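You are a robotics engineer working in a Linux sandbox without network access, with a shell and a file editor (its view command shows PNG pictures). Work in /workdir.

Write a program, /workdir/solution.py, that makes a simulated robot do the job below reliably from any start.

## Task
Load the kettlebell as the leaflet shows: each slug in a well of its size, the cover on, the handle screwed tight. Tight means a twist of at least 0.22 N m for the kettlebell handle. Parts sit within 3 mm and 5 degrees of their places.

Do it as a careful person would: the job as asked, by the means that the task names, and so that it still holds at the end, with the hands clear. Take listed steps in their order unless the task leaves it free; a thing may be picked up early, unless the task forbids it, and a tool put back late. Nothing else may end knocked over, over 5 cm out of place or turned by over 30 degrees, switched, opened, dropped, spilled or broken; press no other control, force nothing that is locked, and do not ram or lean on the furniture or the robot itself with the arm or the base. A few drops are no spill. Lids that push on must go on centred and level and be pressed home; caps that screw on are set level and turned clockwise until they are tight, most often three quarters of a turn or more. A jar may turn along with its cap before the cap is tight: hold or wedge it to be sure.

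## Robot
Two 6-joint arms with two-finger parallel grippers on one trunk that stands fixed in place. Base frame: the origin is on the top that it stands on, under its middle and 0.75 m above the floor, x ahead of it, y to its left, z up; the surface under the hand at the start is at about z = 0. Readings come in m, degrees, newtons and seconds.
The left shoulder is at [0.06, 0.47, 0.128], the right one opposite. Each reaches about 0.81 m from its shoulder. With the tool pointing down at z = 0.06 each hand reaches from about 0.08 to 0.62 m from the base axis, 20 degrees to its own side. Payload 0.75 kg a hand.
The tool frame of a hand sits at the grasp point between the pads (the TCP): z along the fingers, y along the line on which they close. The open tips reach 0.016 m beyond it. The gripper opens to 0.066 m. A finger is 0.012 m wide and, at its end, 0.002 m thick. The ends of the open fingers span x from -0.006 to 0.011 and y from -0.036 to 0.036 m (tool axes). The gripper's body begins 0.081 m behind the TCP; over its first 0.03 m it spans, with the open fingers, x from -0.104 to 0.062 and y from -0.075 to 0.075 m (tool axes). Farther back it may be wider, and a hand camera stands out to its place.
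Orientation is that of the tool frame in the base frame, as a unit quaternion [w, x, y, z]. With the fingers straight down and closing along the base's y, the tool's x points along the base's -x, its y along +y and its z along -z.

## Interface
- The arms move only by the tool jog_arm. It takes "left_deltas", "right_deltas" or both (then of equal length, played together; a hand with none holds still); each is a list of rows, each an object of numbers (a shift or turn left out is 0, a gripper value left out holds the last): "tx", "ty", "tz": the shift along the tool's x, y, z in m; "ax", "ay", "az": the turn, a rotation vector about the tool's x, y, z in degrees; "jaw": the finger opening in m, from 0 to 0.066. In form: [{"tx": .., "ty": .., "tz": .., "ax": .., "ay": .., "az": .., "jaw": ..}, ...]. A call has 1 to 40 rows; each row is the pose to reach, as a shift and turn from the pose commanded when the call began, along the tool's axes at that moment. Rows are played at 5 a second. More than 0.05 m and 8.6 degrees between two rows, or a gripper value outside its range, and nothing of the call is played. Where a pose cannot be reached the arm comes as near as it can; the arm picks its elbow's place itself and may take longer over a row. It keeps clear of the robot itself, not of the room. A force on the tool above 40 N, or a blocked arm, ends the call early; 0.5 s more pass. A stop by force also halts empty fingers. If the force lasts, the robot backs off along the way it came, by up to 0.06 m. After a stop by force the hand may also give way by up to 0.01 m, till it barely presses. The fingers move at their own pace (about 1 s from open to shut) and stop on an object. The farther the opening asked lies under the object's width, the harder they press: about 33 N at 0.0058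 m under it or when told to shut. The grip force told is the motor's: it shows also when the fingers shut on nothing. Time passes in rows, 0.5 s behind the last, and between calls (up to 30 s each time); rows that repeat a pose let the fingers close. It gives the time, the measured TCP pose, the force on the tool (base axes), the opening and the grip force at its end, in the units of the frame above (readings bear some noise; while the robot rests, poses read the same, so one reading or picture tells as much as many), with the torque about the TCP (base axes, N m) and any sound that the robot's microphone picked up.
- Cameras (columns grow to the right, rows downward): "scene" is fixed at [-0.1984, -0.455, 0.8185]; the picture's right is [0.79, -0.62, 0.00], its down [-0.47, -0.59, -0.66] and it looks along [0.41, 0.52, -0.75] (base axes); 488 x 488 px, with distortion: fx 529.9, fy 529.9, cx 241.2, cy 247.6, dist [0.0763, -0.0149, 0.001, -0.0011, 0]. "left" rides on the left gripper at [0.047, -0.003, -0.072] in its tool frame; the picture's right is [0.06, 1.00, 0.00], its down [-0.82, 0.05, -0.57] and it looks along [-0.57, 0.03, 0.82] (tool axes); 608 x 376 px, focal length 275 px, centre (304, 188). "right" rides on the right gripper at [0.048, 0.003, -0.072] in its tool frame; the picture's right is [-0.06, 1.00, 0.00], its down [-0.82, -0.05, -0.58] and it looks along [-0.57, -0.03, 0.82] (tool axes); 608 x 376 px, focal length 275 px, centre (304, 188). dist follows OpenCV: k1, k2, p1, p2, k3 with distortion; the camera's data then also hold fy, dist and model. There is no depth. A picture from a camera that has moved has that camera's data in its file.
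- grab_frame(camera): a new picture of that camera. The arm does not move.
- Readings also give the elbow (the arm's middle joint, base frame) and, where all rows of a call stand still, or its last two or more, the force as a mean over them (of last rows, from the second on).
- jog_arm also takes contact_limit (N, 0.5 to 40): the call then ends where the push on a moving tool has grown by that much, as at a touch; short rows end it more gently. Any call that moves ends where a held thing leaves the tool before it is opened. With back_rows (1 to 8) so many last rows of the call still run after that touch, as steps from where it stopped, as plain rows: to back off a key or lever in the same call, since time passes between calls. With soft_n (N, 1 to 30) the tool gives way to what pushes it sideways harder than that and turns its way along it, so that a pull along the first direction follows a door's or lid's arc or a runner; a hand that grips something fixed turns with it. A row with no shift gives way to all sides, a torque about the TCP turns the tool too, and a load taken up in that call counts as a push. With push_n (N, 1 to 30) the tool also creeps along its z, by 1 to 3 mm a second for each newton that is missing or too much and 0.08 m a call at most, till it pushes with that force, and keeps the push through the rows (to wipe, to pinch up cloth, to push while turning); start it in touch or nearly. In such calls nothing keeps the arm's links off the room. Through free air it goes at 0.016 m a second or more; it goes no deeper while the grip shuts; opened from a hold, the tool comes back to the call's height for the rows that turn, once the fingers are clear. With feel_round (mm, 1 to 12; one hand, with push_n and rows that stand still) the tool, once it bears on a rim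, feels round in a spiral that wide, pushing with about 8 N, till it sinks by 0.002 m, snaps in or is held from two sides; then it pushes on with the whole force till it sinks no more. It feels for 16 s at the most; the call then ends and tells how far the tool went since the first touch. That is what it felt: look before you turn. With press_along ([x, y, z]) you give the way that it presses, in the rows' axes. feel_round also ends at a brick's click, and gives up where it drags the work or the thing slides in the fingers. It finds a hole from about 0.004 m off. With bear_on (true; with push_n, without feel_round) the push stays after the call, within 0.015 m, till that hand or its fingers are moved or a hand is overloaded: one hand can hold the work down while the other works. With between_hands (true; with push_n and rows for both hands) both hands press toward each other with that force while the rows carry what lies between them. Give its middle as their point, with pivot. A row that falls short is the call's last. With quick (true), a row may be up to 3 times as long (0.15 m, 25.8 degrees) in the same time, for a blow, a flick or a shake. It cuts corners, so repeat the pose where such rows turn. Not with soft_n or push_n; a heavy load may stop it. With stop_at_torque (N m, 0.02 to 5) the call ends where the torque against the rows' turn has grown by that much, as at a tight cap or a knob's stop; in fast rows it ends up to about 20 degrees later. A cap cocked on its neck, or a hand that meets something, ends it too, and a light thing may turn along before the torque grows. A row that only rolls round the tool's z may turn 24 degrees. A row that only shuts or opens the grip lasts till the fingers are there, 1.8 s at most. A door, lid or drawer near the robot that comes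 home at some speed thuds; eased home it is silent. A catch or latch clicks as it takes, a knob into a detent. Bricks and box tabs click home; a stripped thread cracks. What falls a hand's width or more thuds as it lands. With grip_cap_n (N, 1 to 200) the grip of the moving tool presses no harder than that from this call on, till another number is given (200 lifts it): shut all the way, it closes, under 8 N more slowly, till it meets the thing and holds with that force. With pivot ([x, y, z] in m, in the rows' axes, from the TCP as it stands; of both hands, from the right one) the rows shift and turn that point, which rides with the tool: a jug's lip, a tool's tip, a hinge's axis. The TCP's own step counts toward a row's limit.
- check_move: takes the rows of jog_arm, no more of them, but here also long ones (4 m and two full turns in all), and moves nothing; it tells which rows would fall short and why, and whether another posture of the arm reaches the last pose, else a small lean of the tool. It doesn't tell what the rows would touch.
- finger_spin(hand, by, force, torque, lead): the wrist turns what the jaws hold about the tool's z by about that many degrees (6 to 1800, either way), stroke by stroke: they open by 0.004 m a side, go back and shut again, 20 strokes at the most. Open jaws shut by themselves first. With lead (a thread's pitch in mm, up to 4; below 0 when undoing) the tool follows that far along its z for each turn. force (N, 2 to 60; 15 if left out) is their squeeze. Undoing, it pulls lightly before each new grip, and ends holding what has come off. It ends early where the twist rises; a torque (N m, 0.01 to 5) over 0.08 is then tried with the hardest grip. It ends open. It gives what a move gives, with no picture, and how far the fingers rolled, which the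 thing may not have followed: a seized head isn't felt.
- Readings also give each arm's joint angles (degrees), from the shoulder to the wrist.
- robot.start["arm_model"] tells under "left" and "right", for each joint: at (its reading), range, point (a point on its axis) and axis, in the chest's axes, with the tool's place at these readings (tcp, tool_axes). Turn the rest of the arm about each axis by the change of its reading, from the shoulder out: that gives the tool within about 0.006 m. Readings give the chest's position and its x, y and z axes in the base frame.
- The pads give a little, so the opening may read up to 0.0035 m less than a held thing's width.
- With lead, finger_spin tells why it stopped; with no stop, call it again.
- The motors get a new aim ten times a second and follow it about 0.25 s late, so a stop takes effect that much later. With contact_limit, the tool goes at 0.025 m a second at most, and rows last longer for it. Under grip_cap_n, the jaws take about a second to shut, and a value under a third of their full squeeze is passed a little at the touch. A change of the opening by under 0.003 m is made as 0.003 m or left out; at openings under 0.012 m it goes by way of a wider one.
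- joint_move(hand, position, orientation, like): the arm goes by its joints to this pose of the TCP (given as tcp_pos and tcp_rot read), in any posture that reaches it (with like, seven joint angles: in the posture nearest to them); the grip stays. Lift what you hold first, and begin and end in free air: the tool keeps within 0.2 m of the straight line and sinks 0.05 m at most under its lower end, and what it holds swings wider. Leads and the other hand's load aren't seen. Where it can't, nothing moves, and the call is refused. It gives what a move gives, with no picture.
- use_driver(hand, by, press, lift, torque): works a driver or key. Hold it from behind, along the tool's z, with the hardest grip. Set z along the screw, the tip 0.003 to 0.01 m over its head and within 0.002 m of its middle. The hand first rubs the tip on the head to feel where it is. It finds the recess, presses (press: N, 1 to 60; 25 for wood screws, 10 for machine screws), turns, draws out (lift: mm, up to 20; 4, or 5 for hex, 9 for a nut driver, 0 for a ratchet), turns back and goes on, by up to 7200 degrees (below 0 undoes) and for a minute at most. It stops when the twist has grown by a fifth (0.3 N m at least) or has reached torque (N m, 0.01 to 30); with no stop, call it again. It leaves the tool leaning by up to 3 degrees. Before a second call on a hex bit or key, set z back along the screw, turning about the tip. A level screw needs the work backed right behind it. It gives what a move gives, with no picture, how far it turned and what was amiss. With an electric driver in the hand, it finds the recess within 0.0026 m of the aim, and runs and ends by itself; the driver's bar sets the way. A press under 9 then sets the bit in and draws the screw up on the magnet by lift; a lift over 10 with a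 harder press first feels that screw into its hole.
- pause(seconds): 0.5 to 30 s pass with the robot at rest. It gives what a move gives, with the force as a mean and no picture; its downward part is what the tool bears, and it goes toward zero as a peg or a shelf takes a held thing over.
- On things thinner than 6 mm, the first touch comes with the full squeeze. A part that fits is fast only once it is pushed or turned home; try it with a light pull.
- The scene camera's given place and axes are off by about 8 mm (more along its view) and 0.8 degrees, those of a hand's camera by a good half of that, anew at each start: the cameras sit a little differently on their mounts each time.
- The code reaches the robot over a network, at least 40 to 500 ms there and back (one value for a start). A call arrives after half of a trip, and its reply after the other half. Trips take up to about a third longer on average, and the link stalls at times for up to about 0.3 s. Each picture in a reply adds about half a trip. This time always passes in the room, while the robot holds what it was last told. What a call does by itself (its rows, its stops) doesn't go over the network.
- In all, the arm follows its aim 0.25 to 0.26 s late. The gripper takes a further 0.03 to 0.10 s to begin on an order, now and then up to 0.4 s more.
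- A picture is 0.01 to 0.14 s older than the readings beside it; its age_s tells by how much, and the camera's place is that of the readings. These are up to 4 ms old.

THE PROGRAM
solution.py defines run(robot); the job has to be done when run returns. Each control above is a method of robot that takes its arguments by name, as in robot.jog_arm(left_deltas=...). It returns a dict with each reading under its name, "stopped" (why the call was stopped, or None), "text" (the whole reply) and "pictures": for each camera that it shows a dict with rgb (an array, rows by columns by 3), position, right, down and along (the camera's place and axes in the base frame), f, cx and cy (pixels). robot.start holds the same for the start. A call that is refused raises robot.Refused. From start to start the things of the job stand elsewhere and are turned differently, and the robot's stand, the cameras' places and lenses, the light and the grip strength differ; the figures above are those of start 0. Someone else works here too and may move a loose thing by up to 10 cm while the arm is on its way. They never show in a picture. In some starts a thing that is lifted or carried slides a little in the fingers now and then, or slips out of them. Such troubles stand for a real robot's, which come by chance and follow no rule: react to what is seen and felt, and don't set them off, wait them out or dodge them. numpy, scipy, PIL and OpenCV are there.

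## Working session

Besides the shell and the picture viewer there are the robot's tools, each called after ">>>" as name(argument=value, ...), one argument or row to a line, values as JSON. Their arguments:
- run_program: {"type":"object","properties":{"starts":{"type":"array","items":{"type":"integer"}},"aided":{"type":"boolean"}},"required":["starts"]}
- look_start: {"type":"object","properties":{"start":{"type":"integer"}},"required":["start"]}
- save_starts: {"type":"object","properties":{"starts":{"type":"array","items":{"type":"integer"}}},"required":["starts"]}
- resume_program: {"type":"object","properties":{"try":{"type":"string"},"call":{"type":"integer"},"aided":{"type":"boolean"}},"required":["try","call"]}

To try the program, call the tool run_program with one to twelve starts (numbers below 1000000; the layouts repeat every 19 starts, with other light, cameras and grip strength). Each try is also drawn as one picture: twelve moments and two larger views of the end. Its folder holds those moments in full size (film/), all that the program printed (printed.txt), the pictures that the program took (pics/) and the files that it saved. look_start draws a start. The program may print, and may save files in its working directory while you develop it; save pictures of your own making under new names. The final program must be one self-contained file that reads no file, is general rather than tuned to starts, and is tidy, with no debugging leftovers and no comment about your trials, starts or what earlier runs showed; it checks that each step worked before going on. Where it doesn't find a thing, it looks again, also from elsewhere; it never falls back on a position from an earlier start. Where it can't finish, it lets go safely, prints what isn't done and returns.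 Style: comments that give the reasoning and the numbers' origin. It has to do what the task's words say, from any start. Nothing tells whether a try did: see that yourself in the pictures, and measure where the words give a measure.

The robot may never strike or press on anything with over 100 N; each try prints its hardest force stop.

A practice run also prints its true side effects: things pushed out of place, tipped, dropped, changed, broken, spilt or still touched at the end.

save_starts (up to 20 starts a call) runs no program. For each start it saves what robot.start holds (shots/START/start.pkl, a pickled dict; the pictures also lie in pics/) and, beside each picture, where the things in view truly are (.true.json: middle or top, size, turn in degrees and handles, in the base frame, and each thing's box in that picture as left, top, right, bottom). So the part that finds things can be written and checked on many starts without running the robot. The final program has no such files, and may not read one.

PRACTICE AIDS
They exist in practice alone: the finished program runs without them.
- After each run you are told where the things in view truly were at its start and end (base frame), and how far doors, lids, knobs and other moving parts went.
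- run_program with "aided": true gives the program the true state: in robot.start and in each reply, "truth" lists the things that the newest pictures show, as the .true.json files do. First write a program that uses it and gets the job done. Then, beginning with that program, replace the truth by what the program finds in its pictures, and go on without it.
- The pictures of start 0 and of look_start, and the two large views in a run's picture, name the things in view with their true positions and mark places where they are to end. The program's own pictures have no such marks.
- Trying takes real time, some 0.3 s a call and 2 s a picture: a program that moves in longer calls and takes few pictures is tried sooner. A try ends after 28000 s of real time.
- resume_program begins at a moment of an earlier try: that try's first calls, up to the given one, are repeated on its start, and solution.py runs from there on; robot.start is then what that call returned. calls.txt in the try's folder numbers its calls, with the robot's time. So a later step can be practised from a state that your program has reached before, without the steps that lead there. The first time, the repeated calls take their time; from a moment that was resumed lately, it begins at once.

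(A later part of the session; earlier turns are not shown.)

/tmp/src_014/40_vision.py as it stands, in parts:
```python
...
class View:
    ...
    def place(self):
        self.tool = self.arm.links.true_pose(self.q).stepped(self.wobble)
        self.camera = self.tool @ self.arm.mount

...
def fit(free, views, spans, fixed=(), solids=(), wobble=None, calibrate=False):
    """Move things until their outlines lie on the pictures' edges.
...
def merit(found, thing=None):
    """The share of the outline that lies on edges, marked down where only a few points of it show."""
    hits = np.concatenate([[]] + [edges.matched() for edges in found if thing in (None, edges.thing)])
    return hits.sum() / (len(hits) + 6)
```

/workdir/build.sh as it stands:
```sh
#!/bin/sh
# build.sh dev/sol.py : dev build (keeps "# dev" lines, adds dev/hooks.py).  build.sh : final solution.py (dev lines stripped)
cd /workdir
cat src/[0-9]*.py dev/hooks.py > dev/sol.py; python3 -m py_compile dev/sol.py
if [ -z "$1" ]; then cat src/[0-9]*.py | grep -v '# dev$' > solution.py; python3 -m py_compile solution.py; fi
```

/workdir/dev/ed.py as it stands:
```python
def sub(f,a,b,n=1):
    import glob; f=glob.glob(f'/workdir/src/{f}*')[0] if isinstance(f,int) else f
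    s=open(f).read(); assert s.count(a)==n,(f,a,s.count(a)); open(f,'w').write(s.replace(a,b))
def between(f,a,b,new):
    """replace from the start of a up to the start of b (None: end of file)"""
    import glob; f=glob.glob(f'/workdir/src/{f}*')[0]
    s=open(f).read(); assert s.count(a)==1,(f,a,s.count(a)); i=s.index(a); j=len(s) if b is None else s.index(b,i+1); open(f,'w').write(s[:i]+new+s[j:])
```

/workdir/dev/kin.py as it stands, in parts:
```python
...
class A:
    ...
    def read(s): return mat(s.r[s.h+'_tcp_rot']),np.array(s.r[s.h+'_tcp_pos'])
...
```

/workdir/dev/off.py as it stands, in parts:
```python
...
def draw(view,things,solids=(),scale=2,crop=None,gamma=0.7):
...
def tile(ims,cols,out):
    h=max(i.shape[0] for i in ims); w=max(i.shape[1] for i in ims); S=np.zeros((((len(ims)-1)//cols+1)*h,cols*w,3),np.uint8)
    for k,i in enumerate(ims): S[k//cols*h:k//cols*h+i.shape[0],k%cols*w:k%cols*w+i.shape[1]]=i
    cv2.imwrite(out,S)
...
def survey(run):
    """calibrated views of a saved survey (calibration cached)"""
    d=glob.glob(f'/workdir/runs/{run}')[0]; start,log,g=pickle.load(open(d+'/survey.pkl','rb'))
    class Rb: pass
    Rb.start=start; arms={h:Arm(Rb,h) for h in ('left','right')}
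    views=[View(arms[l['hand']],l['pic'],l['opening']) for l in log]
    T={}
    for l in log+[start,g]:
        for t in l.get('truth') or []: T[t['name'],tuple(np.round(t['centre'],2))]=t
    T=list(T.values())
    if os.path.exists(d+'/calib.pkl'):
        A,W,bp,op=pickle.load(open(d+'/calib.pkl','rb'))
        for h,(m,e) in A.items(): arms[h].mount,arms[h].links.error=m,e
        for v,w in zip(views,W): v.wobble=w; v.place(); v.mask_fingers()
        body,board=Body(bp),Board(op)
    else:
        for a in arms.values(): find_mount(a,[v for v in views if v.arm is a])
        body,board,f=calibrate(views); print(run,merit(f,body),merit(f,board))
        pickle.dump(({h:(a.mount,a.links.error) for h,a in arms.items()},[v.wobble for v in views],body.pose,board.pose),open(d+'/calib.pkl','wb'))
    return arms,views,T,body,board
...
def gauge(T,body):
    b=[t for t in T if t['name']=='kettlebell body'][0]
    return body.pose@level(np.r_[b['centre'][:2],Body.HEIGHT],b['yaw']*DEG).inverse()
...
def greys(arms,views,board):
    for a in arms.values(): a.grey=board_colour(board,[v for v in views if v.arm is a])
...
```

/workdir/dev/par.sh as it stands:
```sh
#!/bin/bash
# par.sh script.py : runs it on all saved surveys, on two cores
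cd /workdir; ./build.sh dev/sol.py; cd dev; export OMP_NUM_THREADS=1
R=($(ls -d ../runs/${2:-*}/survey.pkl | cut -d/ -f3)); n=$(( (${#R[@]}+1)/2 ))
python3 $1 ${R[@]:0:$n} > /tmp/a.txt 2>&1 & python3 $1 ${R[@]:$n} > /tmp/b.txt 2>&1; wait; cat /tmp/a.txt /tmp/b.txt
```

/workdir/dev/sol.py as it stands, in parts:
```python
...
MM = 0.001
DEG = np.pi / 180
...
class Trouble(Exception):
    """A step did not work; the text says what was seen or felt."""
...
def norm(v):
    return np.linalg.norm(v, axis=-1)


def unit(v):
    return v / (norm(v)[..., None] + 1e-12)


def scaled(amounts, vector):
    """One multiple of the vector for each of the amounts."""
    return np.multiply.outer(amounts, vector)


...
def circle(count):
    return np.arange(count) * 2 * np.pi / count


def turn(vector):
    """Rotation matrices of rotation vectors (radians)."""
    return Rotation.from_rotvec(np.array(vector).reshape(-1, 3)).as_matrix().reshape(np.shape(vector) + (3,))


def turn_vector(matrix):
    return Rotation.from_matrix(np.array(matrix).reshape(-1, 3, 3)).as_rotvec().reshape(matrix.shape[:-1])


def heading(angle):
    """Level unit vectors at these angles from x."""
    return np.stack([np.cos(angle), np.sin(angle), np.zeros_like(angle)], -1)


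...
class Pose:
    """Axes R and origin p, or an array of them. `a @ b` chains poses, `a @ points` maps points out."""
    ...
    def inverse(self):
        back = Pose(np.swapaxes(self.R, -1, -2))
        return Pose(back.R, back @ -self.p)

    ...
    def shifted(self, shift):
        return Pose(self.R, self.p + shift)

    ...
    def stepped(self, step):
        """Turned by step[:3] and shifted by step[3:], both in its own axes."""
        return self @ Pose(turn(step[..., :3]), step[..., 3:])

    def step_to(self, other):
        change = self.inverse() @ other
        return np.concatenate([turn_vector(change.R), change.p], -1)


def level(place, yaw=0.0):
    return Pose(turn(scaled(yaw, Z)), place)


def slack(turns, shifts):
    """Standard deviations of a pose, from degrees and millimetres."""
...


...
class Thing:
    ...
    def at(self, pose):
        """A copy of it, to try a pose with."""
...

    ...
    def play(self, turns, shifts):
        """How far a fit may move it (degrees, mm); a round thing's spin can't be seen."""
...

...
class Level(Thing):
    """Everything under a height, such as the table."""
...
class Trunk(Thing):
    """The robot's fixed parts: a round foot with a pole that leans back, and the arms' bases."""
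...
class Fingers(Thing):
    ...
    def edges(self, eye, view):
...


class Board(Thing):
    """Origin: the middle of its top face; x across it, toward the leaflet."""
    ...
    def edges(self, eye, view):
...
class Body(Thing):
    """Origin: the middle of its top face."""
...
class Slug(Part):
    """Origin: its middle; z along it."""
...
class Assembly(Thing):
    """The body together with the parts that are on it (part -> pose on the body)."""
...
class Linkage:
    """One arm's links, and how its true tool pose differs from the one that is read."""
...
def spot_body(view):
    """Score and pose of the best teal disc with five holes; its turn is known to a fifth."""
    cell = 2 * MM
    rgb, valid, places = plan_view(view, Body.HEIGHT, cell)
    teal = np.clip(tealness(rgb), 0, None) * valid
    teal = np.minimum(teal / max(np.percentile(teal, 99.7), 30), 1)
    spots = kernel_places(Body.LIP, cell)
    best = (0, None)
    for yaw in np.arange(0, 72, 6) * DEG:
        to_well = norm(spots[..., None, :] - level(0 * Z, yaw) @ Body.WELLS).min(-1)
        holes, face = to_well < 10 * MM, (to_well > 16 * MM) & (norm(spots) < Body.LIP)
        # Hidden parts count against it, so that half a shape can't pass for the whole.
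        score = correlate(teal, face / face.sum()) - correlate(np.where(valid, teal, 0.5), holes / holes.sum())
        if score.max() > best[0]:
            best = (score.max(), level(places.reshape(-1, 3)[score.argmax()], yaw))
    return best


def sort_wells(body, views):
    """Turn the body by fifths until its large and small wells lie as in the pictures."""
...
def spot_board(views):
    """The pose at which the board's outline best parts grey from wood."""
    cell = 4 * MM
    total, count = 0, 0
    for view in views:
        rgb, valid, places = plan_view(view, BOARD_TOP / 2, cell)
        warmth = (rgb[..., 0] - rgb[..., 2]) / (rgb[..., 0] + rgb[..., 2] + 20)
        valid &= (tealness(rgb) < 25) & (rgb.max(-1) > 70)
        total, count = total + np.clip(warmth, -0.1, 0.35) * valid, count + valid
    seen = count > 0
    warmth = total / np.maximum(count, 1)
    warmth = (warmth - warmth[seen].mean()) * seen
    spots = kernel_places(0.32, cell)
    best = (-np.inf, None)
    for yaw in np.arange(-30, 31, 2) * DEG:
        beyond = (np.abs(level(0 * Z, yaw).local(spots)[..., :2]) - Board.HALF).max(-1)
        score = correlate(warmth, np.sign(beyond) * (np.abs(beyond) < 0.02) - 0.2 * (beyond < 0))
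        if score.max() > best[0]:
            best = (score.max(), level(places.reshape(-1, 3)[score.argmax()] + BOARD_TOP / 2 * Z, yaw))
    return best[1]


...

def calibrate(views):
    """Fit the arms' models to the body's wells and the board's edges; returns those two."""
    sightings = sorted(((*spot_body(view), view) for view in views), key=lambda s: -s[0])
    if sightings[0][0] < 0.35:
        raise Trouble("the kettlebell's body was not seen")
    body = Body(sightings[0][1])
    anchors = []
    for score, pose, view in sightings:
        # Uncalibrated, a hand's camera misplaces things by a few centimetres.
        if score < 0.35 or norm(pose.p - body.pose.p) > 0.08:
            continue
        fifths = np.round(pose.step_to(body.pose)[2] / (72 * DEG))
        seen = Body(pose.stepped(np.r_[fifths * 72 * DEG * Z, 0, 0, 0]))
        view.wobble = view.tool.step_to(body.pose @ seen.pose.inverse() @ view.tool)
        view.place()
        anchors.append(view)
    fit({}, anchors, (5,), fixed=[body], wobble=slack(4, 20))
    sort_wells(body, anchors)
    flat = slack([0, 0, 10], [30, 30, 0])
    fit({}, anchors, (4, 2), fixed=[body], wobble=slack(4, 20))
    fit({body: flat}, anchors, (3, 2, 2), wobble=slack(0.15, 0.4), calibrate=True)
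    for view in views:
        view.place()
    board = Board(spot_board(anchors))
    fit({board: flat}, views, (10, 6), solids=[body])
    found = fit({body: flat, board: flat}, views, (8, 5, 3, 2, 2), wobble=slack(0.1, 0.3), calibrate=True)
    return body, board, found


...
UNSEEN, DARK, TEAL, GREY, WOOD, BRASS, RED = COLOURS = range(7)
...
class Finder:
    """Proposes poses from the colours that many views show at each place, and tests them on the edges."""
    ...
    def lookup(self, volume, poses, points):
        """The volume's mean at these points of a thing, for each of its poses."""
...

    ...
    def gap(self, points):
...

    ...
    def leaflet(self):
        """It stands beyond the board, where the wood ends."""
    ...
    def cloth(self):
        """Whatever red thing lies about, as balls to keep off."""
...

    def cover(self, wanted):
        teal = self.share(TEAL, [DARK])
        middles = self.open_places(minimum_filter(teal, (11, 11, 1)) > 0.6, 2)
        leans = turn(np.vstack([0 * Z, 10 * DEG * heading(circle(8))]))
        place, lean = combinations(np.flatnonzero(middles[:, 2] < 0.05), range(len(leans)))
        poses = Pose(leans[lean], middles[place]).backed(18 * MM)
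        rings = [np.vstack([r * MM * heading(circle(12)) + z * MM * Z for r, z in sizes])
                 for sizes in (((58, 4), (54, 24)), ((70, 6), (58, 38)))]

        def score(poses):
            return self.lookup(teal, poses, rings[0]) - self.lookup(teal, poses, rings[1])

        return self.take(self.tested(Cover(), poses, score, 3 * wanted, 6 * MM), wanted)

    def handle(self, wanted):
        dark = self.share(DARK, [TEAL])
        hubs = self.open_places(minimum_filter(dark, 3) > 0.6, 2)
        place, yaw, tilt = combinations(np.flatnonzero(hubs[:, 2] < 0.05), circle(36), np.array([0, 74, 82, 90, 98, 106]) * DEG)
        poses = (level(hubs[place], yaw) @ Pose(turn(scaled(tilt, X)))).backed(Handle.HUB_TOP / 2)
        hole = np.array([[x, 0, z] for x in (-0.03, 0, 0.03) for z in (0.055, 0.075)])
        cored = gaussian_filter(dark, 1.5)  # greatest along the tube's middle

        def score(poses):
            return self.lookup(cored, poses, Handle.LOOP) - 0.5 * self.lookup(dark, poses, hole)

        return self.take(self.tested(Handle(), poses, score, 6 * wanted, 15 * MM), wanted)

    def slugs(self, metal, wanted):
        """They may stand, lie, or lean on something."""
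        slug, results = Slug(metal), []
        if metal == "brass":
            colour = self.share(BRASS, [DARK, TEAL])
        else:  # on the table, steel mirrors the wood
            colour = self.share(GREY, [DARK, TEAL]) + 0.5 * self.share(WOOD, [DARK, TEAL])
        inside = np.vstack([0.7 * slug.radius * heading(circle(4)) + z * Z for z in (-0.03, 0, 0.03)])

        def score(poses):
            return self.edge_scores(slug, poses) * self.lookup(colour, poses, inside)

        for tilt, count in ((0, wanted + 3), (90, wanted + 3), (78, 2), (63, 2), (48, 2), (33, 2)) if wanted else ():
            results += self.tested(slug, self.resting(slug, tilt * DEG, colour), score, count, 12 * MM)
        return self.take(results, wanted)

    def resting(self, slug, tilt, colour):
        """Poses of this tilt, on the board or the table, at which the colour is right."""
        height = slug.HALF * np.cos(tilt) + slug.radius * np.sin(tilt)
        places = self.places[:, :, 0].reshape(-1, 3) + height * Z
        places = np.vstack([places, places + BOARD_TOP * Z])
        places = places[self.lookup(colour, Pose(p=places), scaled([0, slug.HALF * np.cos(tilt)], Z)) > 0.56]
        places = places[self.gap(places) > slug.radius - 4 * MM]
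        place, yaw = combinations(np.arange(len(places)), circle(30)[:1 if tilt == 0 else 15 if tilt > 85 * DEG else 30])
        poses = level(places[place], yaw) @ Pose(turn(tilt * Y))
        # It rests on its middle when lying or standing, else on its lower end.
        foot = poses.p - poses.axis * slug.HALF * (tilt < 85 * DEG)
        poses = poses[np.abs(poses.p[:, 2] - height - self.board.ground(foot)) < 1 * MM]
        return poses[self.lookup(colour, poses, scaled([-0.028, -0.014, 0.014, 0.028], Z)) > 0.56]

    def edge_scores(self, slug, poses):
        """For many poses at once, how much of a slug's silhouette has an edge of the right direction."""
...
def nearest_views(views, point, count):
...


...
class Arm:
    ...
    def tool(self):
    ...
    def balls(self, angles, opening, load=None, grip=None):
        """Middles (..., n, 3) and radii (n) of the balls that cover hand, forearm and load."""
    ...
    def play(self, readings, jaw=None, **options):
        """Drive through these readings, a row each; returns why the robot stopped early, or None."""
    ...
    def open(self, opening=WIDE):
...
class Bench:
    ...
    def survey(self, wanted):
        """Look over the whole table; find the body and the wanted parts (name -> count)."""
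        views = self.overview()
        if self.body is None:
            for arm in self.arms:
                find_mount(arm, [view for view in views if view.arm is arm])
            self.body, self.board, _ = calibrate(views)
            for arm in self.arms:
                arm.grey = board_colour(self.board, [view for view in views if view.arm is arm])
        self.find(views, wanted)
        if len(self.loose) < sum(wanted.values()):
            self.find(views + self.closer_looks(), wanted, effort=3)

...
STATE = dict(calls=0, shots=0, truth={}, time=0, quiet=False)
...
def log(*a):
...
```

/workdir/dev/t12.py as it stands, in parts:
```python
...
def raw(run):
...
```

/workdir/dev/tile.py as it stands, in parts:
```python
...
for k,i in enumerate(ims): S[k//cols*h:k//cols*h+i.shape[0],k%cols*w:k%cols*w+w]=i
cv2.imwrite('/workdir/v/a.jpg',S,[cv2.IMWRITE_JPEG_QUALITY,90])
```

```bash
cd /workdir/dev && python3 - <<'P'
from ed import *
between(50,'def calibrate(views):',None,'''def anchor(view, body):
    """If the view shows the body plainly, give it the wobble that puts the body in its place."""
    spotted = spot_body(view)[1]
    fifths = np.round(spotted.step_to(body.pose)[2] / (72 * DEG))
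    guesses = [spotted.stepped(np.r_[fifths * 72 * DEG * Z, 0, 0, 0]), body.pose,
               *body.pose.shifted(12 * MM * heading(circle(6)))]
    share, pose = best_fit(body, guesses, slack(5, 20), [view], (10, 7, 5, 4, 3, 2, 2, 2))
    # Uncalibrated, a hand's camera misplaces things by some degrees and centimetres.
    if share < 0.5 or (np.abs(body.pose.step_to(pose)) > slack(16, 70)).any():
        return False
    view.wobble = view.tool.step_to(body.pose @ pose.inverse() @ view.tool)
    view.place()
    return True


def calibrate(views):
    """Fit the arms' models to the body's wells and the board's edges; returns those two."""
    score, pose = max(map(spot_body, views), key=lambda sighting: sighting[0])
    body, anchors, flat = Body(pose), [], slack([0, 0, 10], [30, 30, 0])
    # Each round brings the models nearer, so that the body is recognised in more views.
    for _ in range(3):
        anchors += [view for view in views if view not in anchors and anchor(view, body)]
        log("anchors", score, "".join(".#"[view in anchors] for view in views))  # dev
        if not anchors:
            raise Trouble("the kettlebell's body was not seen")
        sort_wells(body, anchors)
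        fit({}, anchors, (4, 2), fixed=[body], wobble=slack(5, 30))
        fit({body: flat}, anchors, (3, 2, 2), wobble=slack(0.15, 0.4), calibrate=True)
        for view in views:
            view.place()
    board = Board(spot_board(anchors))
    fit({board: flat}, views, (10, 6), solids=[body])
    found = fit({body: flat, board: flat}, views, (8, 5, 3, 2, 2), wobble=slack(0.1, 0.3), calibrate=True)
    log("calibrated", [merit([edges for edges in found if edges.view is view]) for view in views])  # dev
    if sum(merit([edges for edges in found if edges.view is view]) < 0.35 for view in views) > 2:
        raise Trouble("the hands' pictures don't agree with each other")
    return body, board
''')
sub(50,"    best = (0, None)\n","    best = (-np.inf, None)\n")
s=open('/workdir/src/40_vision.py').read()
s+='''

def best_fit(thing, guesses, play, views, spans, solids=()):
    """Fit the thing from each of the guessed poses; returns the best merit and its pose."""
    trials = [thing.at(guess) for guess in guesses]
    shares = [merit(fit({trial: play}, views, spans, solids=solids)) for trial in trials]
    return max(shares), trials[np.argmax(shares)].pose
'''
open('/workdir/src/40_vision.py','w').write(s)
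sub(70,"self.body, self.board, _ = calibrate(views)","self.body, self.board = calibrate(views)")
sub('/workdir/dev/off.py',"body,board,f=calibrate(views); print(run,merit(f,body),merit(f,board))","body,board=calibrate(views)")
P
cat > t13.py <<'P'
from t12 import *
STATE['quiet']='print'
for r in sys.argv[1:]:
    arms,views=raw(r); t0=time.time(); print(r)
    try: body,board=calibrate(views)
    except Trouble as e: print('TROUBLE',e); continue
    print('   ',round(time.time()-t0),[round(norm(a.links.error/Linkage.SPREAD),1) for a in arms.values()],[a.links.error[:6]/DEG for a in arms.values()],flush=True)
P
./par.sh t13.py | awk '/^anchors/{printf " %s",$3; next} /^calibrated/{gsub(/0\./,""); printf "\n  %s",$0; next} /^0/{printf "%s",$0; next} {gsub(/np.float64|array/,""); print}'
```

```text
008_start20 #.############## ################ ################
  calibrated [66 86 81 73 85 78 84 90 85 77 85 80 84 82 88 83]    11 [(4.4), (3.6)] [([ 0.22,  0.92, -0.28, -0.73,  1.3 ,  3.22]), ([-0.01,  0.44, -0.34, -0.37,  1.88,  3.89])]
008_start23 #.##.###..#.#### #########.###### #########.######
  calibrated [81 88 83 85 88 82 83 85 80 71 89 84 82 85 85 86]    13 [(3.6), (2.9)] [([ 0.36,  0.48, -0.21, -1.82,  1.38,  3.66]), ([ 0.31,  0.45,  0.2 , -1.54,  1.49, -2.3 ])]
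008_start24 #.#######.###### #.#######.###### #.#######.######
  calibrated [77 70 75 78 79 75 73 86 79 47 80 82 83 77 78 84]    12 [(4.8), (4.3)] [([ 0.03,  0.36, -0.64,  0.64,  0.58,  0.5 ]), ([-0.11,  0.16,  0.03, -1.39,  1.76, -1.91])]
008_start26 #.#######.###### #.#######.###### #.#######.######
  calibrated [79 83 78 82 78 80 81 88 78 56 82 81 82 85 86 79]    12 [(3.8), (3.9)] [([-0.24,  0.21,  0.09,  0.51,  0.91,  2.11]), ([-0.37,  0.33,  0.22,  1.21,  0.32, -1.54])]
008_start30 #.#######.###### #.#######.###### #.#######.######
  calibrated [79 82 77 80 84 73 72 88 77 42 74 79 83 73 72 87]    12 [(4.4), (3.5)] [([-0.09,  0.49, -0.46, -0.6 ,  4.08,  1.22]), ([-0.46,  0.36, -0.  ,  1.28,  1.9 ,  0.8 ])]
008_start31 #.############## #.############## #.##############
  calibrated [81 69 88 84 81 84 82 94 81 76 88 85 81 78 83 86]    12 [(3.5), (2.5)] [([-0.27, -0.06, -0.29,  1.33,  0.07,  0.73]), ([-0.27, -0.31,  0.43,  0.71, -0.73, -1.72])]
008_start32 .##..###..#..##. ################ ################
  calibrated [86 91 79 86 84 80 86 86 87 68 83 81 63 81 88 85]    13 [(3.3), (4.0)] [([-1.04,  0.66, -0.08,  4.3 , -0.15, -1.32]), ([ 1.2 ,  0.92, -0.09, -5.92, -0.77,  1.45])]
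008_start33 ################ ################ ################
  calibrated [77 91 86 79 83 78 81 86 80 79 85 80 82 84 88 78]    11 [(3.2), (3.2)] [([ 0.73,  0.03, -0.1 , -0.7 , -2.25, -0.03]), ([-0.91,  0.04, -0.21,  0.94,  2.69,  1.28])]
008_start34 .#######..#...## ################ ################
  calibrated [84 90 90 84 88 83 81 88 85 82 85 87 81 84 89 89]    13 [(3.8), (3.4)] [([-0.62, -0.37, -0.3 ,  1.33, -0.46,  2.3 ]), ([-1.02,  0.2 , -0.93,  5.04, -0.61,  0.2 ])]
008_start37 #.#######.###### #.############## #.##############
  calibrated [77 60 87 79 81 80 81 85 68 80 84 70 78 79 81 81]    12 [(2.7), (3.1)] [([ 0.58,  0.64, -0.43, -2.06,  1.45,  0.36]), ([-0.17,  0.43, -0.44, -0.31,  2.  ,  0.33])]
010_start16 ##.######.#.#### #########.###### #########.######
  calibrated [81 88 79 80 86 87 81 84 81 39 80 81 77 86 87 85]    12 [(3.1), (3.9)] [([ 0.3 , -0.07, -0.18, -1.78,  1.31,  0.71]), ([ 0.6 ,  0.9 , -0.01, -2.05, -0.32,  0.08])]
010_start17 ################ ################ ################
  calibrated [82 77 83 83 82 78 80 84 76 85 85 86 80 81 76 85]    11 [(3.7), (3.9)] [([-0.32,  0.46, -0.16, -0.64,  0.38, -0.51]), ([ 0.45,  0.62, -0.07, -0.79, -2.49,  1.27])]
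010_start9 #.#.....######## ################ ################
  calibrated [77 83 84 84 80 77 74 86 80 72 84 78 77 82 78 88]    13 [(5.2), (3.0)] [([-1.12,  0.33, -0.38,  2.83,  1.42, -6.55]), ([ 0.67,  0.36, -0.54, -2.41, -0.87,  2.02])]
013_start38 ########.##..### ################ ################
  calibrated [77 87 81 80 82 79 79 87 86 58 85 80 77 83 85 77]    12 [(3.1), (3.5)] [([ 0.51,  0.3 , -0.81, -0.78,  0.07,  1.75]), ([ 0.76, -0.24, -0.11, -3.69,  1.15,  2.12])]
013_start41 #.#######.###### #.#######.###### #.#######.######
  calibrated [81 84 74 84 77 71 73 84 78 56 79 84 83 80 79 83]    13 [(3.9), (4.7)] [([-0.34,  0.68, -0.54,  2.3 , -0.53,  1.16]), ([-0.33,  0.49,  0.59, -0.29,  0.95, -1.08])]
013_start44 ################ ################ ################
  calibrated [81 79 88 79 84 80 81 88 85 78 86 85 81 81 86 92]    11 [(3.2), (2.6)] [([-0.6 ,  0.94, -0.51,  0.73,  0.91, -2.37]), ([ 0.  ,  0.22, -0.17,  0.52, -1.06,  2.87])]
013_start45 #.#######.###### #.#######.###### #.#######.######
  calibrated [78 83 83 82 76 79 82 88 80 58 84 82 86 87 88 87]    12 [(3.3), (3.0)] [([-0.18,  0.41,  0.01,  0.46,  0.88,  2.08]), ([-0.4 ,  0.12,  0.49,  1.23,  0.37, -1.68])]
014_start39 ################ ################ ################
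  calibrated [75 86 83 77 85 80 85 90 83 74 86 83 78 82 86 85]    11 [(3.8), (3.5)] [([ 0.13,  1.01, -0.16, -0.91,  1.28,  3.1 ]), ([-0.09,  0.77, -0.13, -0.49,  1.91,  3.96])]
014_start42 #.######..###### #########.###### #########.######
  calibrated [78 89 81 84 87 79 81 87 81 70 88 81 79 88 84 89]    13 [(3.5), (3.2)] [([ 0.52,  0.38, -0.35, -1.76,  1.41,  3.84]), ([ 0.44,  0.12,  0.25, -1.49,  1.56, -2.3 ])]
014_start43 #.#######.###### #.#######.###### #.#######.######
  calibrated [83 76 75 84 75 82 79 88 82 46 83 84 84 75 72 82]    12 [(4.2), (3.1)] [([ 0.04,  0.14, -0.78,  0.66,  0.68,  0.44]), ([-0.16, -0.18,  0.21, -1.33,  1.84, -1.79])]
014_start49 #.#######.###### #.#######.###### #.#######.######
  calibrated [86 81 83 87 86 80 79 91 78 45 81 78 83 77 80 84]    12 [(4.3), (3.0)] [([-0.02,  0.  , -0.71, -0.51,  4.21,  1.25]), ([-0.38,  0.12,  0.04,  1.39,  1.93,  0.85])]
014_start50 #.############## #.############## #.##############
  calibrated [66 69 81 75 68 81 80 93 80 70 91 82 81 84 80 85]    11 [(3.8), (2.9)] [([-0.22,  0.1 , -0.23,  1.32,  0.02,  0.62]), ([-0.25, -0.46,  0.31,  0.7 , -0.7 , -1.64])]
014_start52 ################ ################ ################
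  calibrated [80 87 85 79 82 80 85 86 78 77 83 80 82 83 83 84]    11 [(3.3), (3.6)] [([ 0.76,  0.16,  0.03, -0.69, -2.24,  0.04]), ([-0.95,  0.02, -0.27,  1.02,  2.68,  1.33])]
015_start46 ########..#.#### ################ ################
  calibrated [79 78 80 79 80 77 78 89 71 79 77 76 77 80 83 81]    12 [(3.8), (3.9)] [([-0.77,  0.63, -0.38,  1.84,  0.42,  0.45]), ([-0.97,  0.66, -0.46,  3.25,  0.02, -2.69])]
```

```bash
cd /workdir/dev && cat > t13.py <<'P'
from t12 import *
STATE['quiet']='print'
for r in sys.argv[1:]:
    arms,views=raw(r); t0=time.time(); print(r); rng=np.random.default_rng(int(r.split('start')[1]))
    for a in arms.values():
        d=rng.normal(size=6)*Linkage.SPREAD[:6]*1.2
        for v in views:
            if v.arm is a: v.q=v.q+d; v.place()
    try: body,board=calibrate(views)
    except Trouble as e: print('TROUBLE',e); continue
    print('   ',[np.round(a.links.error[:6]/DEG) for a in arms.values()],flush=True)
P
./par.sh t13.py | awk '/^anchors/{printf " %s",$3; next} /^calibrated/{gsub(/[\[\]]/,""); m=9; for(i=2;i<=NF;i++) if($i<m)m=$i; printf " %s",m; next} /^0/{printf "%s",substr($0,10); next} {gsub(/np.float64|array|[ .()]/,""); print}'
```

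```text
20 ########..#....# ################ ################ 0.66[[1,-0,-1,-2,0,5],[1,1,0,-5,2,3]]
23 ..........#.#### ........#.###### ........#.###### 0.023TROUBLEthehands'picturesdon'tagreewitheachother
24 #.#######.###### #.#######.###### #.#######.###### 0.47[[-1,0,-0,2,1,1],[-1,1,-0,4,2,-5]]
26 ..#..####.###### #.#######.###### #.#######.###### 0.56[[2,3,-1,-7,-2,4],[-0,1,-1,-3,0,-4]]
30 #.#..###..#..### #.#######.###### #.#######.###### 0.42[[-1,-0,0,0,5,-7],[0,-1,-0,-4,2,-1]]
31 ..........#...## ..#...#.######## #.############## 0.69[[-0,-0,-1,6,-2,-0],[-1,-1,-0,5,-5,-6]]
32 .#######..##.### ################ ################ 0.63[[-2,0,-0,1,1,5],[-1,1,1,-1,1,0]]
33 #########.#####. ################ ################ 0.77[[0,0,-0,-1,2,-4],[-1,-0,-1,-0,5,4]]
34 #.######..#...#. ################ ################ 0.81[[-1,1,-2,-1,-2,3],[-1,-0,-1,8,-2,-2]]
37 ..#..##......#.. #.############## #.############## 0.60[[0,1,0,-5,-1,-2],[2,2,-1,-7,6,-3]]
16 ....#..#..#.###. #########.###### #########.###### 0.39[[1,-1,-1,-7,-3,2],[0,1,1,1,-1,3]]
17 ..#..####.###### ################ ################ 0.76[[-1,0,0,5,5,-1],[1,1,0,-1,3,-2]]
9 #.####.######### ################ ################ 0.74[[-0,0,0,-0,-1,-5],[0,0,-0,2,4,-3]]
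38 ..#.###......##. ################ ################ 0.58[[-1,0,-1,-5,-1,-4],[2,-1,-0,-10,-2,-1]]
41 ..#######.##.### #.#######.###### #.#######.###### 0.56[[1,0,-1,-0,3,-3],[-0,1,1,6,3,-5]]
44 .##..##.....##.# ################ ################ 0.78[[-2,1,-1,-5,-1,-4],[0,1,-0,3,-3,2]]
45 ..#..####.###### #.#######.###### #.#######.###### 0.58[[0,1,-0,-4,1,1],[-1,-0,1,-1,0,0]]
39 .##.#####.###### ################ ################ 0.74[[0,1,-0,3,4,2],[-1,-1,0,-2,2,5]]
42 ......##..#..### #########.###### #########.###### 0.70[[0,1,-1,-6,6,9],[0,0,0,3,-1,-5]]
43 ..#..###........ #.######..#..### #.#######.###### 0.46[[-0,-0,-0,5,5,-3],[-0,-0,1,-7,-0,-1]]
49 ..#...#...##.#.# #.#######.###### #.#######.###### 0.45[[-0,-1,-1,7,4,1],[0,1,0,11,2,1]]
50 ..#...#.######## #.############## #.############## 0.67[[-1,0,-0,8,-4,1],[-1,-1,0,-0,2,-1]]
52 #########.#####. ################ ################ 0.77[[2,-0,0,-0,-3,-2],[-1,-0,0,-2,3,-2]]
46 ################ ################ ################ 0.71[[-0,-0,-0,-2,3,6],[-1,1,-1,1,-1,-1]]
```

```bash
cd /workdir/dev && cat > t14.py <<'P'
from t12 import *
STATE['quiet']='print'
r='008_start23'
arms,views=raw(r); rng=np.random.default_rng(23)
for a in arms.values():
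    d=rng.normal(size=6)*Linkage.SPREAD[:6]*1.2; print(d/DEG)
    for v in views:
        if v.arm is a: v.q=v.q+d; v.place()
for v in views[:8]:
    s,p=spot_body(v); ray=unit(p.p-v.camera.p)
    m,q=best_fit(Body(),p.shifted(scaled([-.04,-.02,0,.02,.04],ray)),slack(5,20),[v],(10,7,5,4,3,2,2,2))
    print(v.arm.side,round(s,2),p.p*1000,turn_vector(p.R)[2]/DEG,round(m,2),q.p*1000,q.tilt/DEG)
P
OMP_NUM_THREADS=1 python3 t14.py
```

```text
[  0.66   0.18  -0.05 -11.13   1.04  -7.65]
[ 1.09  0.51  0.7   3.97  0.72 -1.93]
left 0.29 [212.  232.   85.5] 29.99999999999999 0.17 [208.19 228.89  81.93] 7.304943614779251
left 0.23 [254.  160.   85.5] 12.0 0.24 [244.5  155.62  68.59] 6.342605093887341
left 0.4 [290.   22.   85.5] 0.0 0.26 [286.62  21.45  92.98] 6.70162765848666
left 0.25 [236.  186.   85.5] 29.99999999999999 0.21 [223.67 162.97  69.5 ] 3.602508829109106
left 0.34 [250.  154.   85.5] 48.0 0.23 [238.24 184.86 112.38] 5.0327854201741244
left 0.3 [358.   34.   85.5] 0.0 0.25 [374.66  20.76  76.86] 3.0199928252331163
left 0.39 [428.   40.   85.5] 59.99999999999999 0.25 [432.81  42.72  82.56] 10.873194680267503
left 0.33 [306.  126.   85.5] 36.0 0.24 [303.26 138.44  65.62] 4.470790054236529
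```

```bash
cd /workdir/dev && python3 - <<'P'
from ed import *
sub(50,'''    guesses = [spotted.stepped(np.r_[fifths * 72 * DEG * Z, 0, 0, 0]), body.pose,
               *body.pose.shifted(12 * MM * heading(circle(6)))]
''','''    spotted = spotted @ level(0 * Z, fifths * 72 * DEG)
    guesses = [*spotted.shifted(scaled([-0.08, 0, 0.08], spotted.p - view.camera.p)),
               body.pose, *body.pose.shifted(12 * MM * heading(circle(6)))]
''')
P
rm -f ../runs/*/calib.pkl; cat > collect.py <<'P'
from off import *
for r in sys.argv[1:]:
    arms,views,T,body,board=survey(r); greys(arms,views,board); t0=time.time()
    F=Finder(views,board,[Level(0),board,Trunk(Pose())]); p=F.body(Assembly(body,{})); lf=F.leaflet(); cl=F.cloth()
    found=F.cover(1)+F.handle(1)+F.slugs('brass',2)+F.slugs('steel',3); G=gauge(T,body)
    err=[min(norm(G@np.array(t['centre'])-f.pose.p) for t in T if f.name in t['name']) for f in found if isinstance(f,Slug)]
    pickle.dump((found,lf,cl),open(f'/workdir/runs/{r}/found.pkl','wb')); print(r,len(found),np.array([t.merit for t in found]),round(max(err)*1000,1),round(time.time()-t0),flush=True)
P
./par.sh collect.py
```

```text
008_start20 7 [0.92 0.75 0.78 0.6  0.74 0.73 0.67] 3.1 24
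008_start23 7 [0.95 0.72 0.83 0.62 0.81 0.75 0.64] 2.7 28
008_start24 6 [0.83 0.74 0.83 0.75 0.7  0.52] 2.9 25
008_start26 7 [0.88 0.7  0.86 0.72 0.72 0.7  0.69] 2.4 26
008_start30 7 [0.9  0.6  0.7  0.64 0.78 0.77 0.77] 2.9 24
008_start31 7 [0.9  0.65 0.77 0.77 0.78 0.78 0.61] 2.6 24
008_start32 7 [0.88 0.77 0.8  0.68 0.84 0.79 0.68] 2.6 27
008_start33 7 [0.91 0.75 0.75 0.68 0.82 0.79 0.74] 1.7 27
008_start34 7 [0.89 0.72 0.72 0.65 0.83 0.8  0.78] 2.4 27
008_start37 7 [0.88 0.71 0.77 0.75 0.73 0.71 0.71] 1.1 25
010_start16 7 [0.94 0.73 0.86 0.83 0.84 0.82 0.77] 1.4 25
010_start17 7 [0.91 0.78 0.83 0.79 0.84 0.76 0.67] 2.1 26
010_start9 7 [0.84 0.74 0.78 0.74 0.79 0.75 0.69] 1.6 25
013_start38 7 [0.94 0.78 0.81 0.77 0.79 0.78 0.67] 2.2 27
013_start41 6 [0.86 0.71 0.86 0.78 0.82 0.73] 2.0 24
013_start44 7 [0.92 0.78 0.82 0.8  0.8  0.78 0.77] 2.1 27
013_start45 7 [0.88 0.78 0.84 0.71 0.73 0.72 0.64] 2.6 25
014_start39 6 [0.89 0.77 0.81 0.64 0.76 0.73] 2.9 26
014_start42 7 [0.93 0.72 0.85 0.64 0.85 0.78 0.65] 2.7 26
014_start43 7 [0.94 0.76 0.83 0.73 0.73 0.67 0.49] 2.2 23
014_start49 7 [0.88 0.63 0.75 0.64 0.82 0.79 0.75] 2.0 24
014_start50 7 [0.76 0.57 0.73 0.71 0.73 0.72 0.61] 4.0 24
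014_start52 7 [0.91 0.77 0.69 0.69 0.81 0.77 0.75] 1.9 28
015_start46 7 [0.84 0.67 0.77 0.66 0.83 0.72 0.68] 2.8 25
```

```bash
cd /workdir/dev && cat > t15.py <<'P'
from off import *
ims=[]
for r in sys.argv[1:]:
    arms,views,T,body,board=survey(r); greys(arms,views,board); found,lf,cl=pickle.load(open(f'/workdir/runs/{r}/found.pkl','rb')); G=gauge(T,body)
    F=Finder(views,board,[Level(0),board,Trunk(Pose()),body,lf]+[f for f in found if 'steel' not in f.name])
    colour=F.share(GREY, [DARK, TEAL]) + 0.5 * F.share(WOOD, [DARK, TEAL]); slug=Slug('steel')
    inside = np.vstack([0.7 * slug.radius * heading(circle(4)) + z * Z for z in (-0.03, 0, 0.03)])
    score=lambda poses:F.edge_scores(slug, poses) * F.lookup(colour, poses, inside)
    for t in T:
        if 'steel' not in t['name']: continue
        c=G@np.array(t['centre'])
        if min(norm(c-f.pose.p) for f in found)<0.01: continue
        lying=c[2]<0.03
        m,p=best_fit(slug,level(c,circle(36)[:18 if lying else 1])@Pose(turn(lying*np.pi/2*Y)),slug.play(8,4),nearest_views(views,c,8),slug.spans,F.solids)
        P=F.resting(slug,lying*np.pi/2,colour); S=score(P); near=norm(P.p-p.p)<0.006
        print(r,t['centre'],'merit',m,p.p,'edge',F.edge_scores(slug,p[None]),'col',F.lookup(colour,p[None],inside),F.lookup(colour,p[None],scaled([0,0],Z)),'cands',len(P),near.sum(),S[near].max(initial=0),S.max(),(S>S[near].max(initial=0)).sum())
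        print('  votes',[round(float(F.lookup(F.votes[...,k],p[None],inside)[0]),1) for k in range(7)])
        ims+=[draw(v,[slug.at(p)],F.solids,scale=2,crop=200) for v in nearest_views(views,c,8)]; ims+=[ims[0]*0]*(-len(ims)%8)
tile(ims,8,'/workdir/v/a.jpg')
P
OMP_NUM_THREADS=1 python3 t15.py 008_start24 013_start41 014_start39
```

```text
008_start24 [0.227, 0.277, 0.034] merit 0.6833333333333333 [0.23 0.28 0.03] edge [0.82] col [0.62] [0.51] cands 8314 7 0.5168769708264078 0.7847636782508234 29
  votes [0.0, 0.0, 0.0, 1.4, 2.3, 0.2, 0.0]
013_start41 [0.439, 0.175, 0.046] merit 0.7581967213114754 [0.44 0.17 0.05] edge [0.77] col [0.78] [0.75] cands 8109 5 0.5999551134240966 0.8858538133318947 45
  votes [0.0, 0.0, 0.0, 2.8, 1.0, 0.2, 0.0]
014_start39 [0.326, 0.295, 0.014] merit 0.6602409638554216 [0.32 0.3  0.01] edge [0.72] col [0.79] [0.93] cands 122994 56 0.6039552045338296 0.6753771992304513 58
  votes [0.0, 0.3, 0.0, 2.2, 0.8, 0.0, 0.0]
```

View /workdir/v/a.jpg

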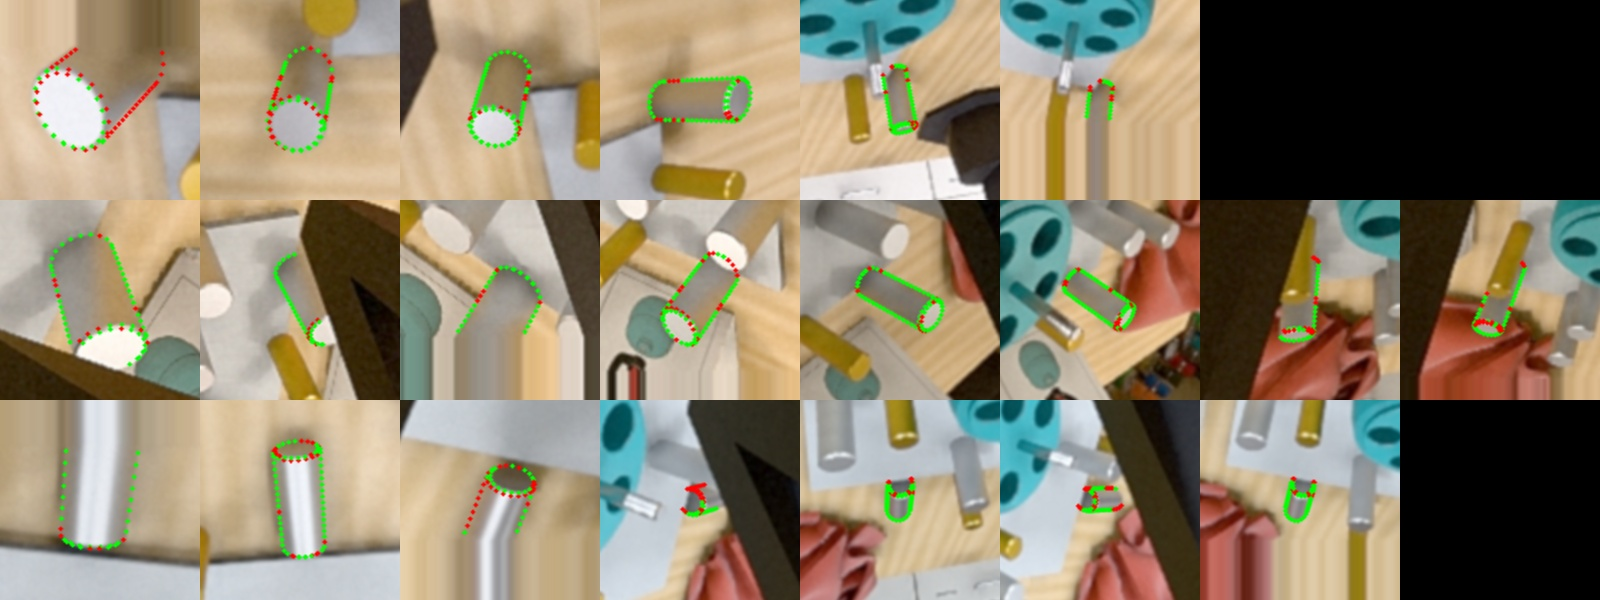

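```bash
cd /workdir/dev && python3 - <<'P'
from ed import *
sub(55,"((0, wanted + 3), (90, wanted + 3), (78, 2), (63, 2), (48, 2), (33, 2))","((0, 20), (90, 16), (78, 4), (63, 3), (48, 3), (33, 3))")
sub(55,"self.edge_scores(slug, poses) * self.lookup(colour, poses, inside)","self.edge_scores(slug, poses) * np.sqrt(self.lookup(colour, poses, inside))")
sub(55,"scaled([0, slug.HALF * np.cos(tilt)], Z)) > 0.56]","scaled([0, slug.HALF * np.cos(tilt)], Z)) > least]")
sub(55,"0.014, 0.028], Z)) > 0.56]","0.014, 0.028], Z)) > least]")
sub(55,'''        height = slug.HALF * np.cos(tilt) + slug.radius * np.sin(tilt)
''','''        height = slug.HALF * np.cos(tilt) + slug.radius * np.sin(tilt)
        least = 0.56 if tilt else 0.45  # standing, steel may mirror nothing but wood
''')
P
cat > collect.py <<'P'
from off import *
take=Finder.take
def t2(s,results,wanted):
    out=take(s,results,wanted)
    if results and isinstance(results[0][1],Slug):
        ok=lambda f:min(norm(G@np.array(t['centre'])-f.pose.p) for t in T if f.name in t['name'])<0.006
        free=lambda th:(th.balls[:, 3] - s.gap(th.pose @ th.balls[:, :3])).max()<0.006
        s.info+=[[min(i for i,(m,f) in enumerate(results) if norm(f.pose.p-o.pose.p)<0.004) for o in out],round(float(max([m for m,f in results if not ok(f) and (free(f) or f in out)]+[0])),2)]
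    return out
Finder.take=t2
for r in sys.argv[1:]:
    arms,views,T,body,board=survey(r); greys(arms,views,board); t0=time.time(); G=gauge(T,body)
    F=Finder(views,board,[Level(0),board,Trunk(Pose())]); F.info=[]; p=F.body(Assembly(body,{})); lf=F.leaflet(); cl=F.cloth()
    found=F.cover(1)+F.handle(1)+F.slugs('brass',2)+F.slugs('steel',3)
    err=[min(norm(G@np.array(t['centre'])-f.pose.p) for t in T if f.name in t['name']) for f in found if isinstance(f,Slug)]
    pickle.dump((found,lf,cl),open(f'/workdir/runs/{r}/found.pkl','wb')); print(r[9:],len(found),*[round(100*t.merit) for t in found],round(max(err)*1000,1),*F.info,round(time.time()-t0),flush=True)
P
./par.sh collect.py
```

```text
20 7 92 75 79 61 74 73 64 3.5 [0, 1] 0.0 [0, 1, 20] 0.26 30
23 7 95 72 83 63 81 75 65 2.7 [0, 7] 0.0 [1, 0, 20] 0.39 34
24 7 83 74 83 75 71 65 52 3.3 [0, 1] 0.23 [0, 1, 24] 0.3 28
26 7 88 70 86 72 72 71 70 2.4 [0, 3] 0.0 [1, 20, 0] 0.3 28
30 7 90 60 70 64 78 77 77 2.9 [0, 3] 0.32 [0, 2, 1] 0.3 26
31 7 90 65 79 77 79 79 61 2.4 [0, 1] 0.0 [0, 1, 20] 0.26 25
32 7 88 77 80 69 84 79 69 2.7 [0, 5] 0.0 [0, 1, 21] 0.37 28
33 7 91 75 75 69 81 79 74 1.7 [0, 22] 0.0 [2, 1, 0] 0.33 30
34 7 89 72 72 65 83 80 79 2.3 [29, 12] 0.0 [1, 0, 2] 0.26 29
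37 7 88 71 77 76 73 72 72 1.1 [0, 1] 0.0 [0, 2, 1] 0.28 25
16 7 94 73 86 83 84 82 77 1.4 [0, 1] 0.0 [1, 0, 2] 0.34 27
17 7 91 78 84 79 85 76 67 2.1 [0, 1] 0.0 [1, 3, 0] 0.3 29
9 7 84 74 78 74 79 76 70 1.6 [0, 1] 0.0 [1, 0, 2] 0.36 31
38 7 94 78 82 77 79 77 67 2.2 [0, 1] 0.0 [2, 0, 1] 0.29 31
41 7 86 71 85 78 82 76 73 2.8 [0, 1] 0.24 [0, 2, 1] 0.32 29
44 7 92 78 82 80 80 79 77 2.1 [0, 1] 0.0 [1, 2, 0] 0.37 28
45 7 88 78 84 72 73 73 66 2.6 [0, 2] 0.0 [0, 1, 20] 0.31 26
39 7 89 77 81 64 78 73 65 2.9 [0, 1] 0.28 [1, 0, 22] 0.31 28
42 7 93 72 86 65 85 78 67 2.7 [0, 5] 0.0 [1, 0, 20] 0.35 32
43 7 94 76 82 73 73 67 50 2.2 [1, 0] 0.0 [0, 1, 22] 0.34 26
49 7 88 63 75 64 82 79 76 2.0 [0, 3] 0.41 [0, 2, 1] 0.33 28
50 7 76 57 73 72 74 73 61 3.6 [1, 0] 0.29 [1, 0, 20] 0.29 25
52 7 91 77 72 70 81 77 75 1.9 [17, 0] 0.16 [2, 1, 0] 0.31 29
46 7 84 67 76 67 84 72 68 2.8 [0, 4] 0.28 [1, 2, 0] 0.31 27
```

```bash
cd /workdir/dev && python3 - <<'P'
from ed import *
sub(55,"score, 3 * wanted, 6 * MM)","score, 6 * wanted, 6 * MM)")
sub(55,"score, 6 * wanted, 15 * MM)","score, 12 * wanted, 15 * MM)")
P
cat > t16.py <<'P'
import glob,re,sys
n=lambda s:[float(x) for x in re.findall(r'-?\d+\.?\d*',s)]
for d in sorted(glob.glob(f'/workdir/runs/{sys.argv[1]}_*')):
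    L=open(d+'/log.txt').read().split('\n')
    for i,l in enumerate(L):
        w=l.split()
        if len(w)<2: continue
        if w[1]=='PICK': pk=(w[2][:2],'L' if ' left ' in l else 'R',round(n(l.split('lean')[1])[1]))
        if w[1]=='grip': g=n(l); cr=[]
        if w[1]=='body': b=n(l)
        if w[1]=='creep':
            try: cr.append(n(l))
            except NameError: pass
        if w[1]=='in' and pk[0] in('st','br'):
            v=n(l); f=lambda x:' '.join(f'{y:.1f}' for y in x)
            print(d[-2:],w[0],*pk,'in  ' if v[3]<-4 else 'MISS',f(v[1:4]),'| g',g[1],f(g[6:10]),'| b',f(b[3:5]),'| c',len(cr),f(cr[-1][1:5]))
P
python3 t16.py '01[34]'
```

```text
Traceback (most recent call last):
  File "/workdir/dev/t16.py", line 16, in <module>
    print(d[-2:],w[0],*pk,'in  ' if v[3]<-4 else 'MISS',f(v[1:4]),'| g',g[1],f(g[6:10]),'| b',f(b[3:5]),'| c',len(cr),f(cr[-1][1:5]))
                                                                        ^
NameError: name 'g' is not defined
```

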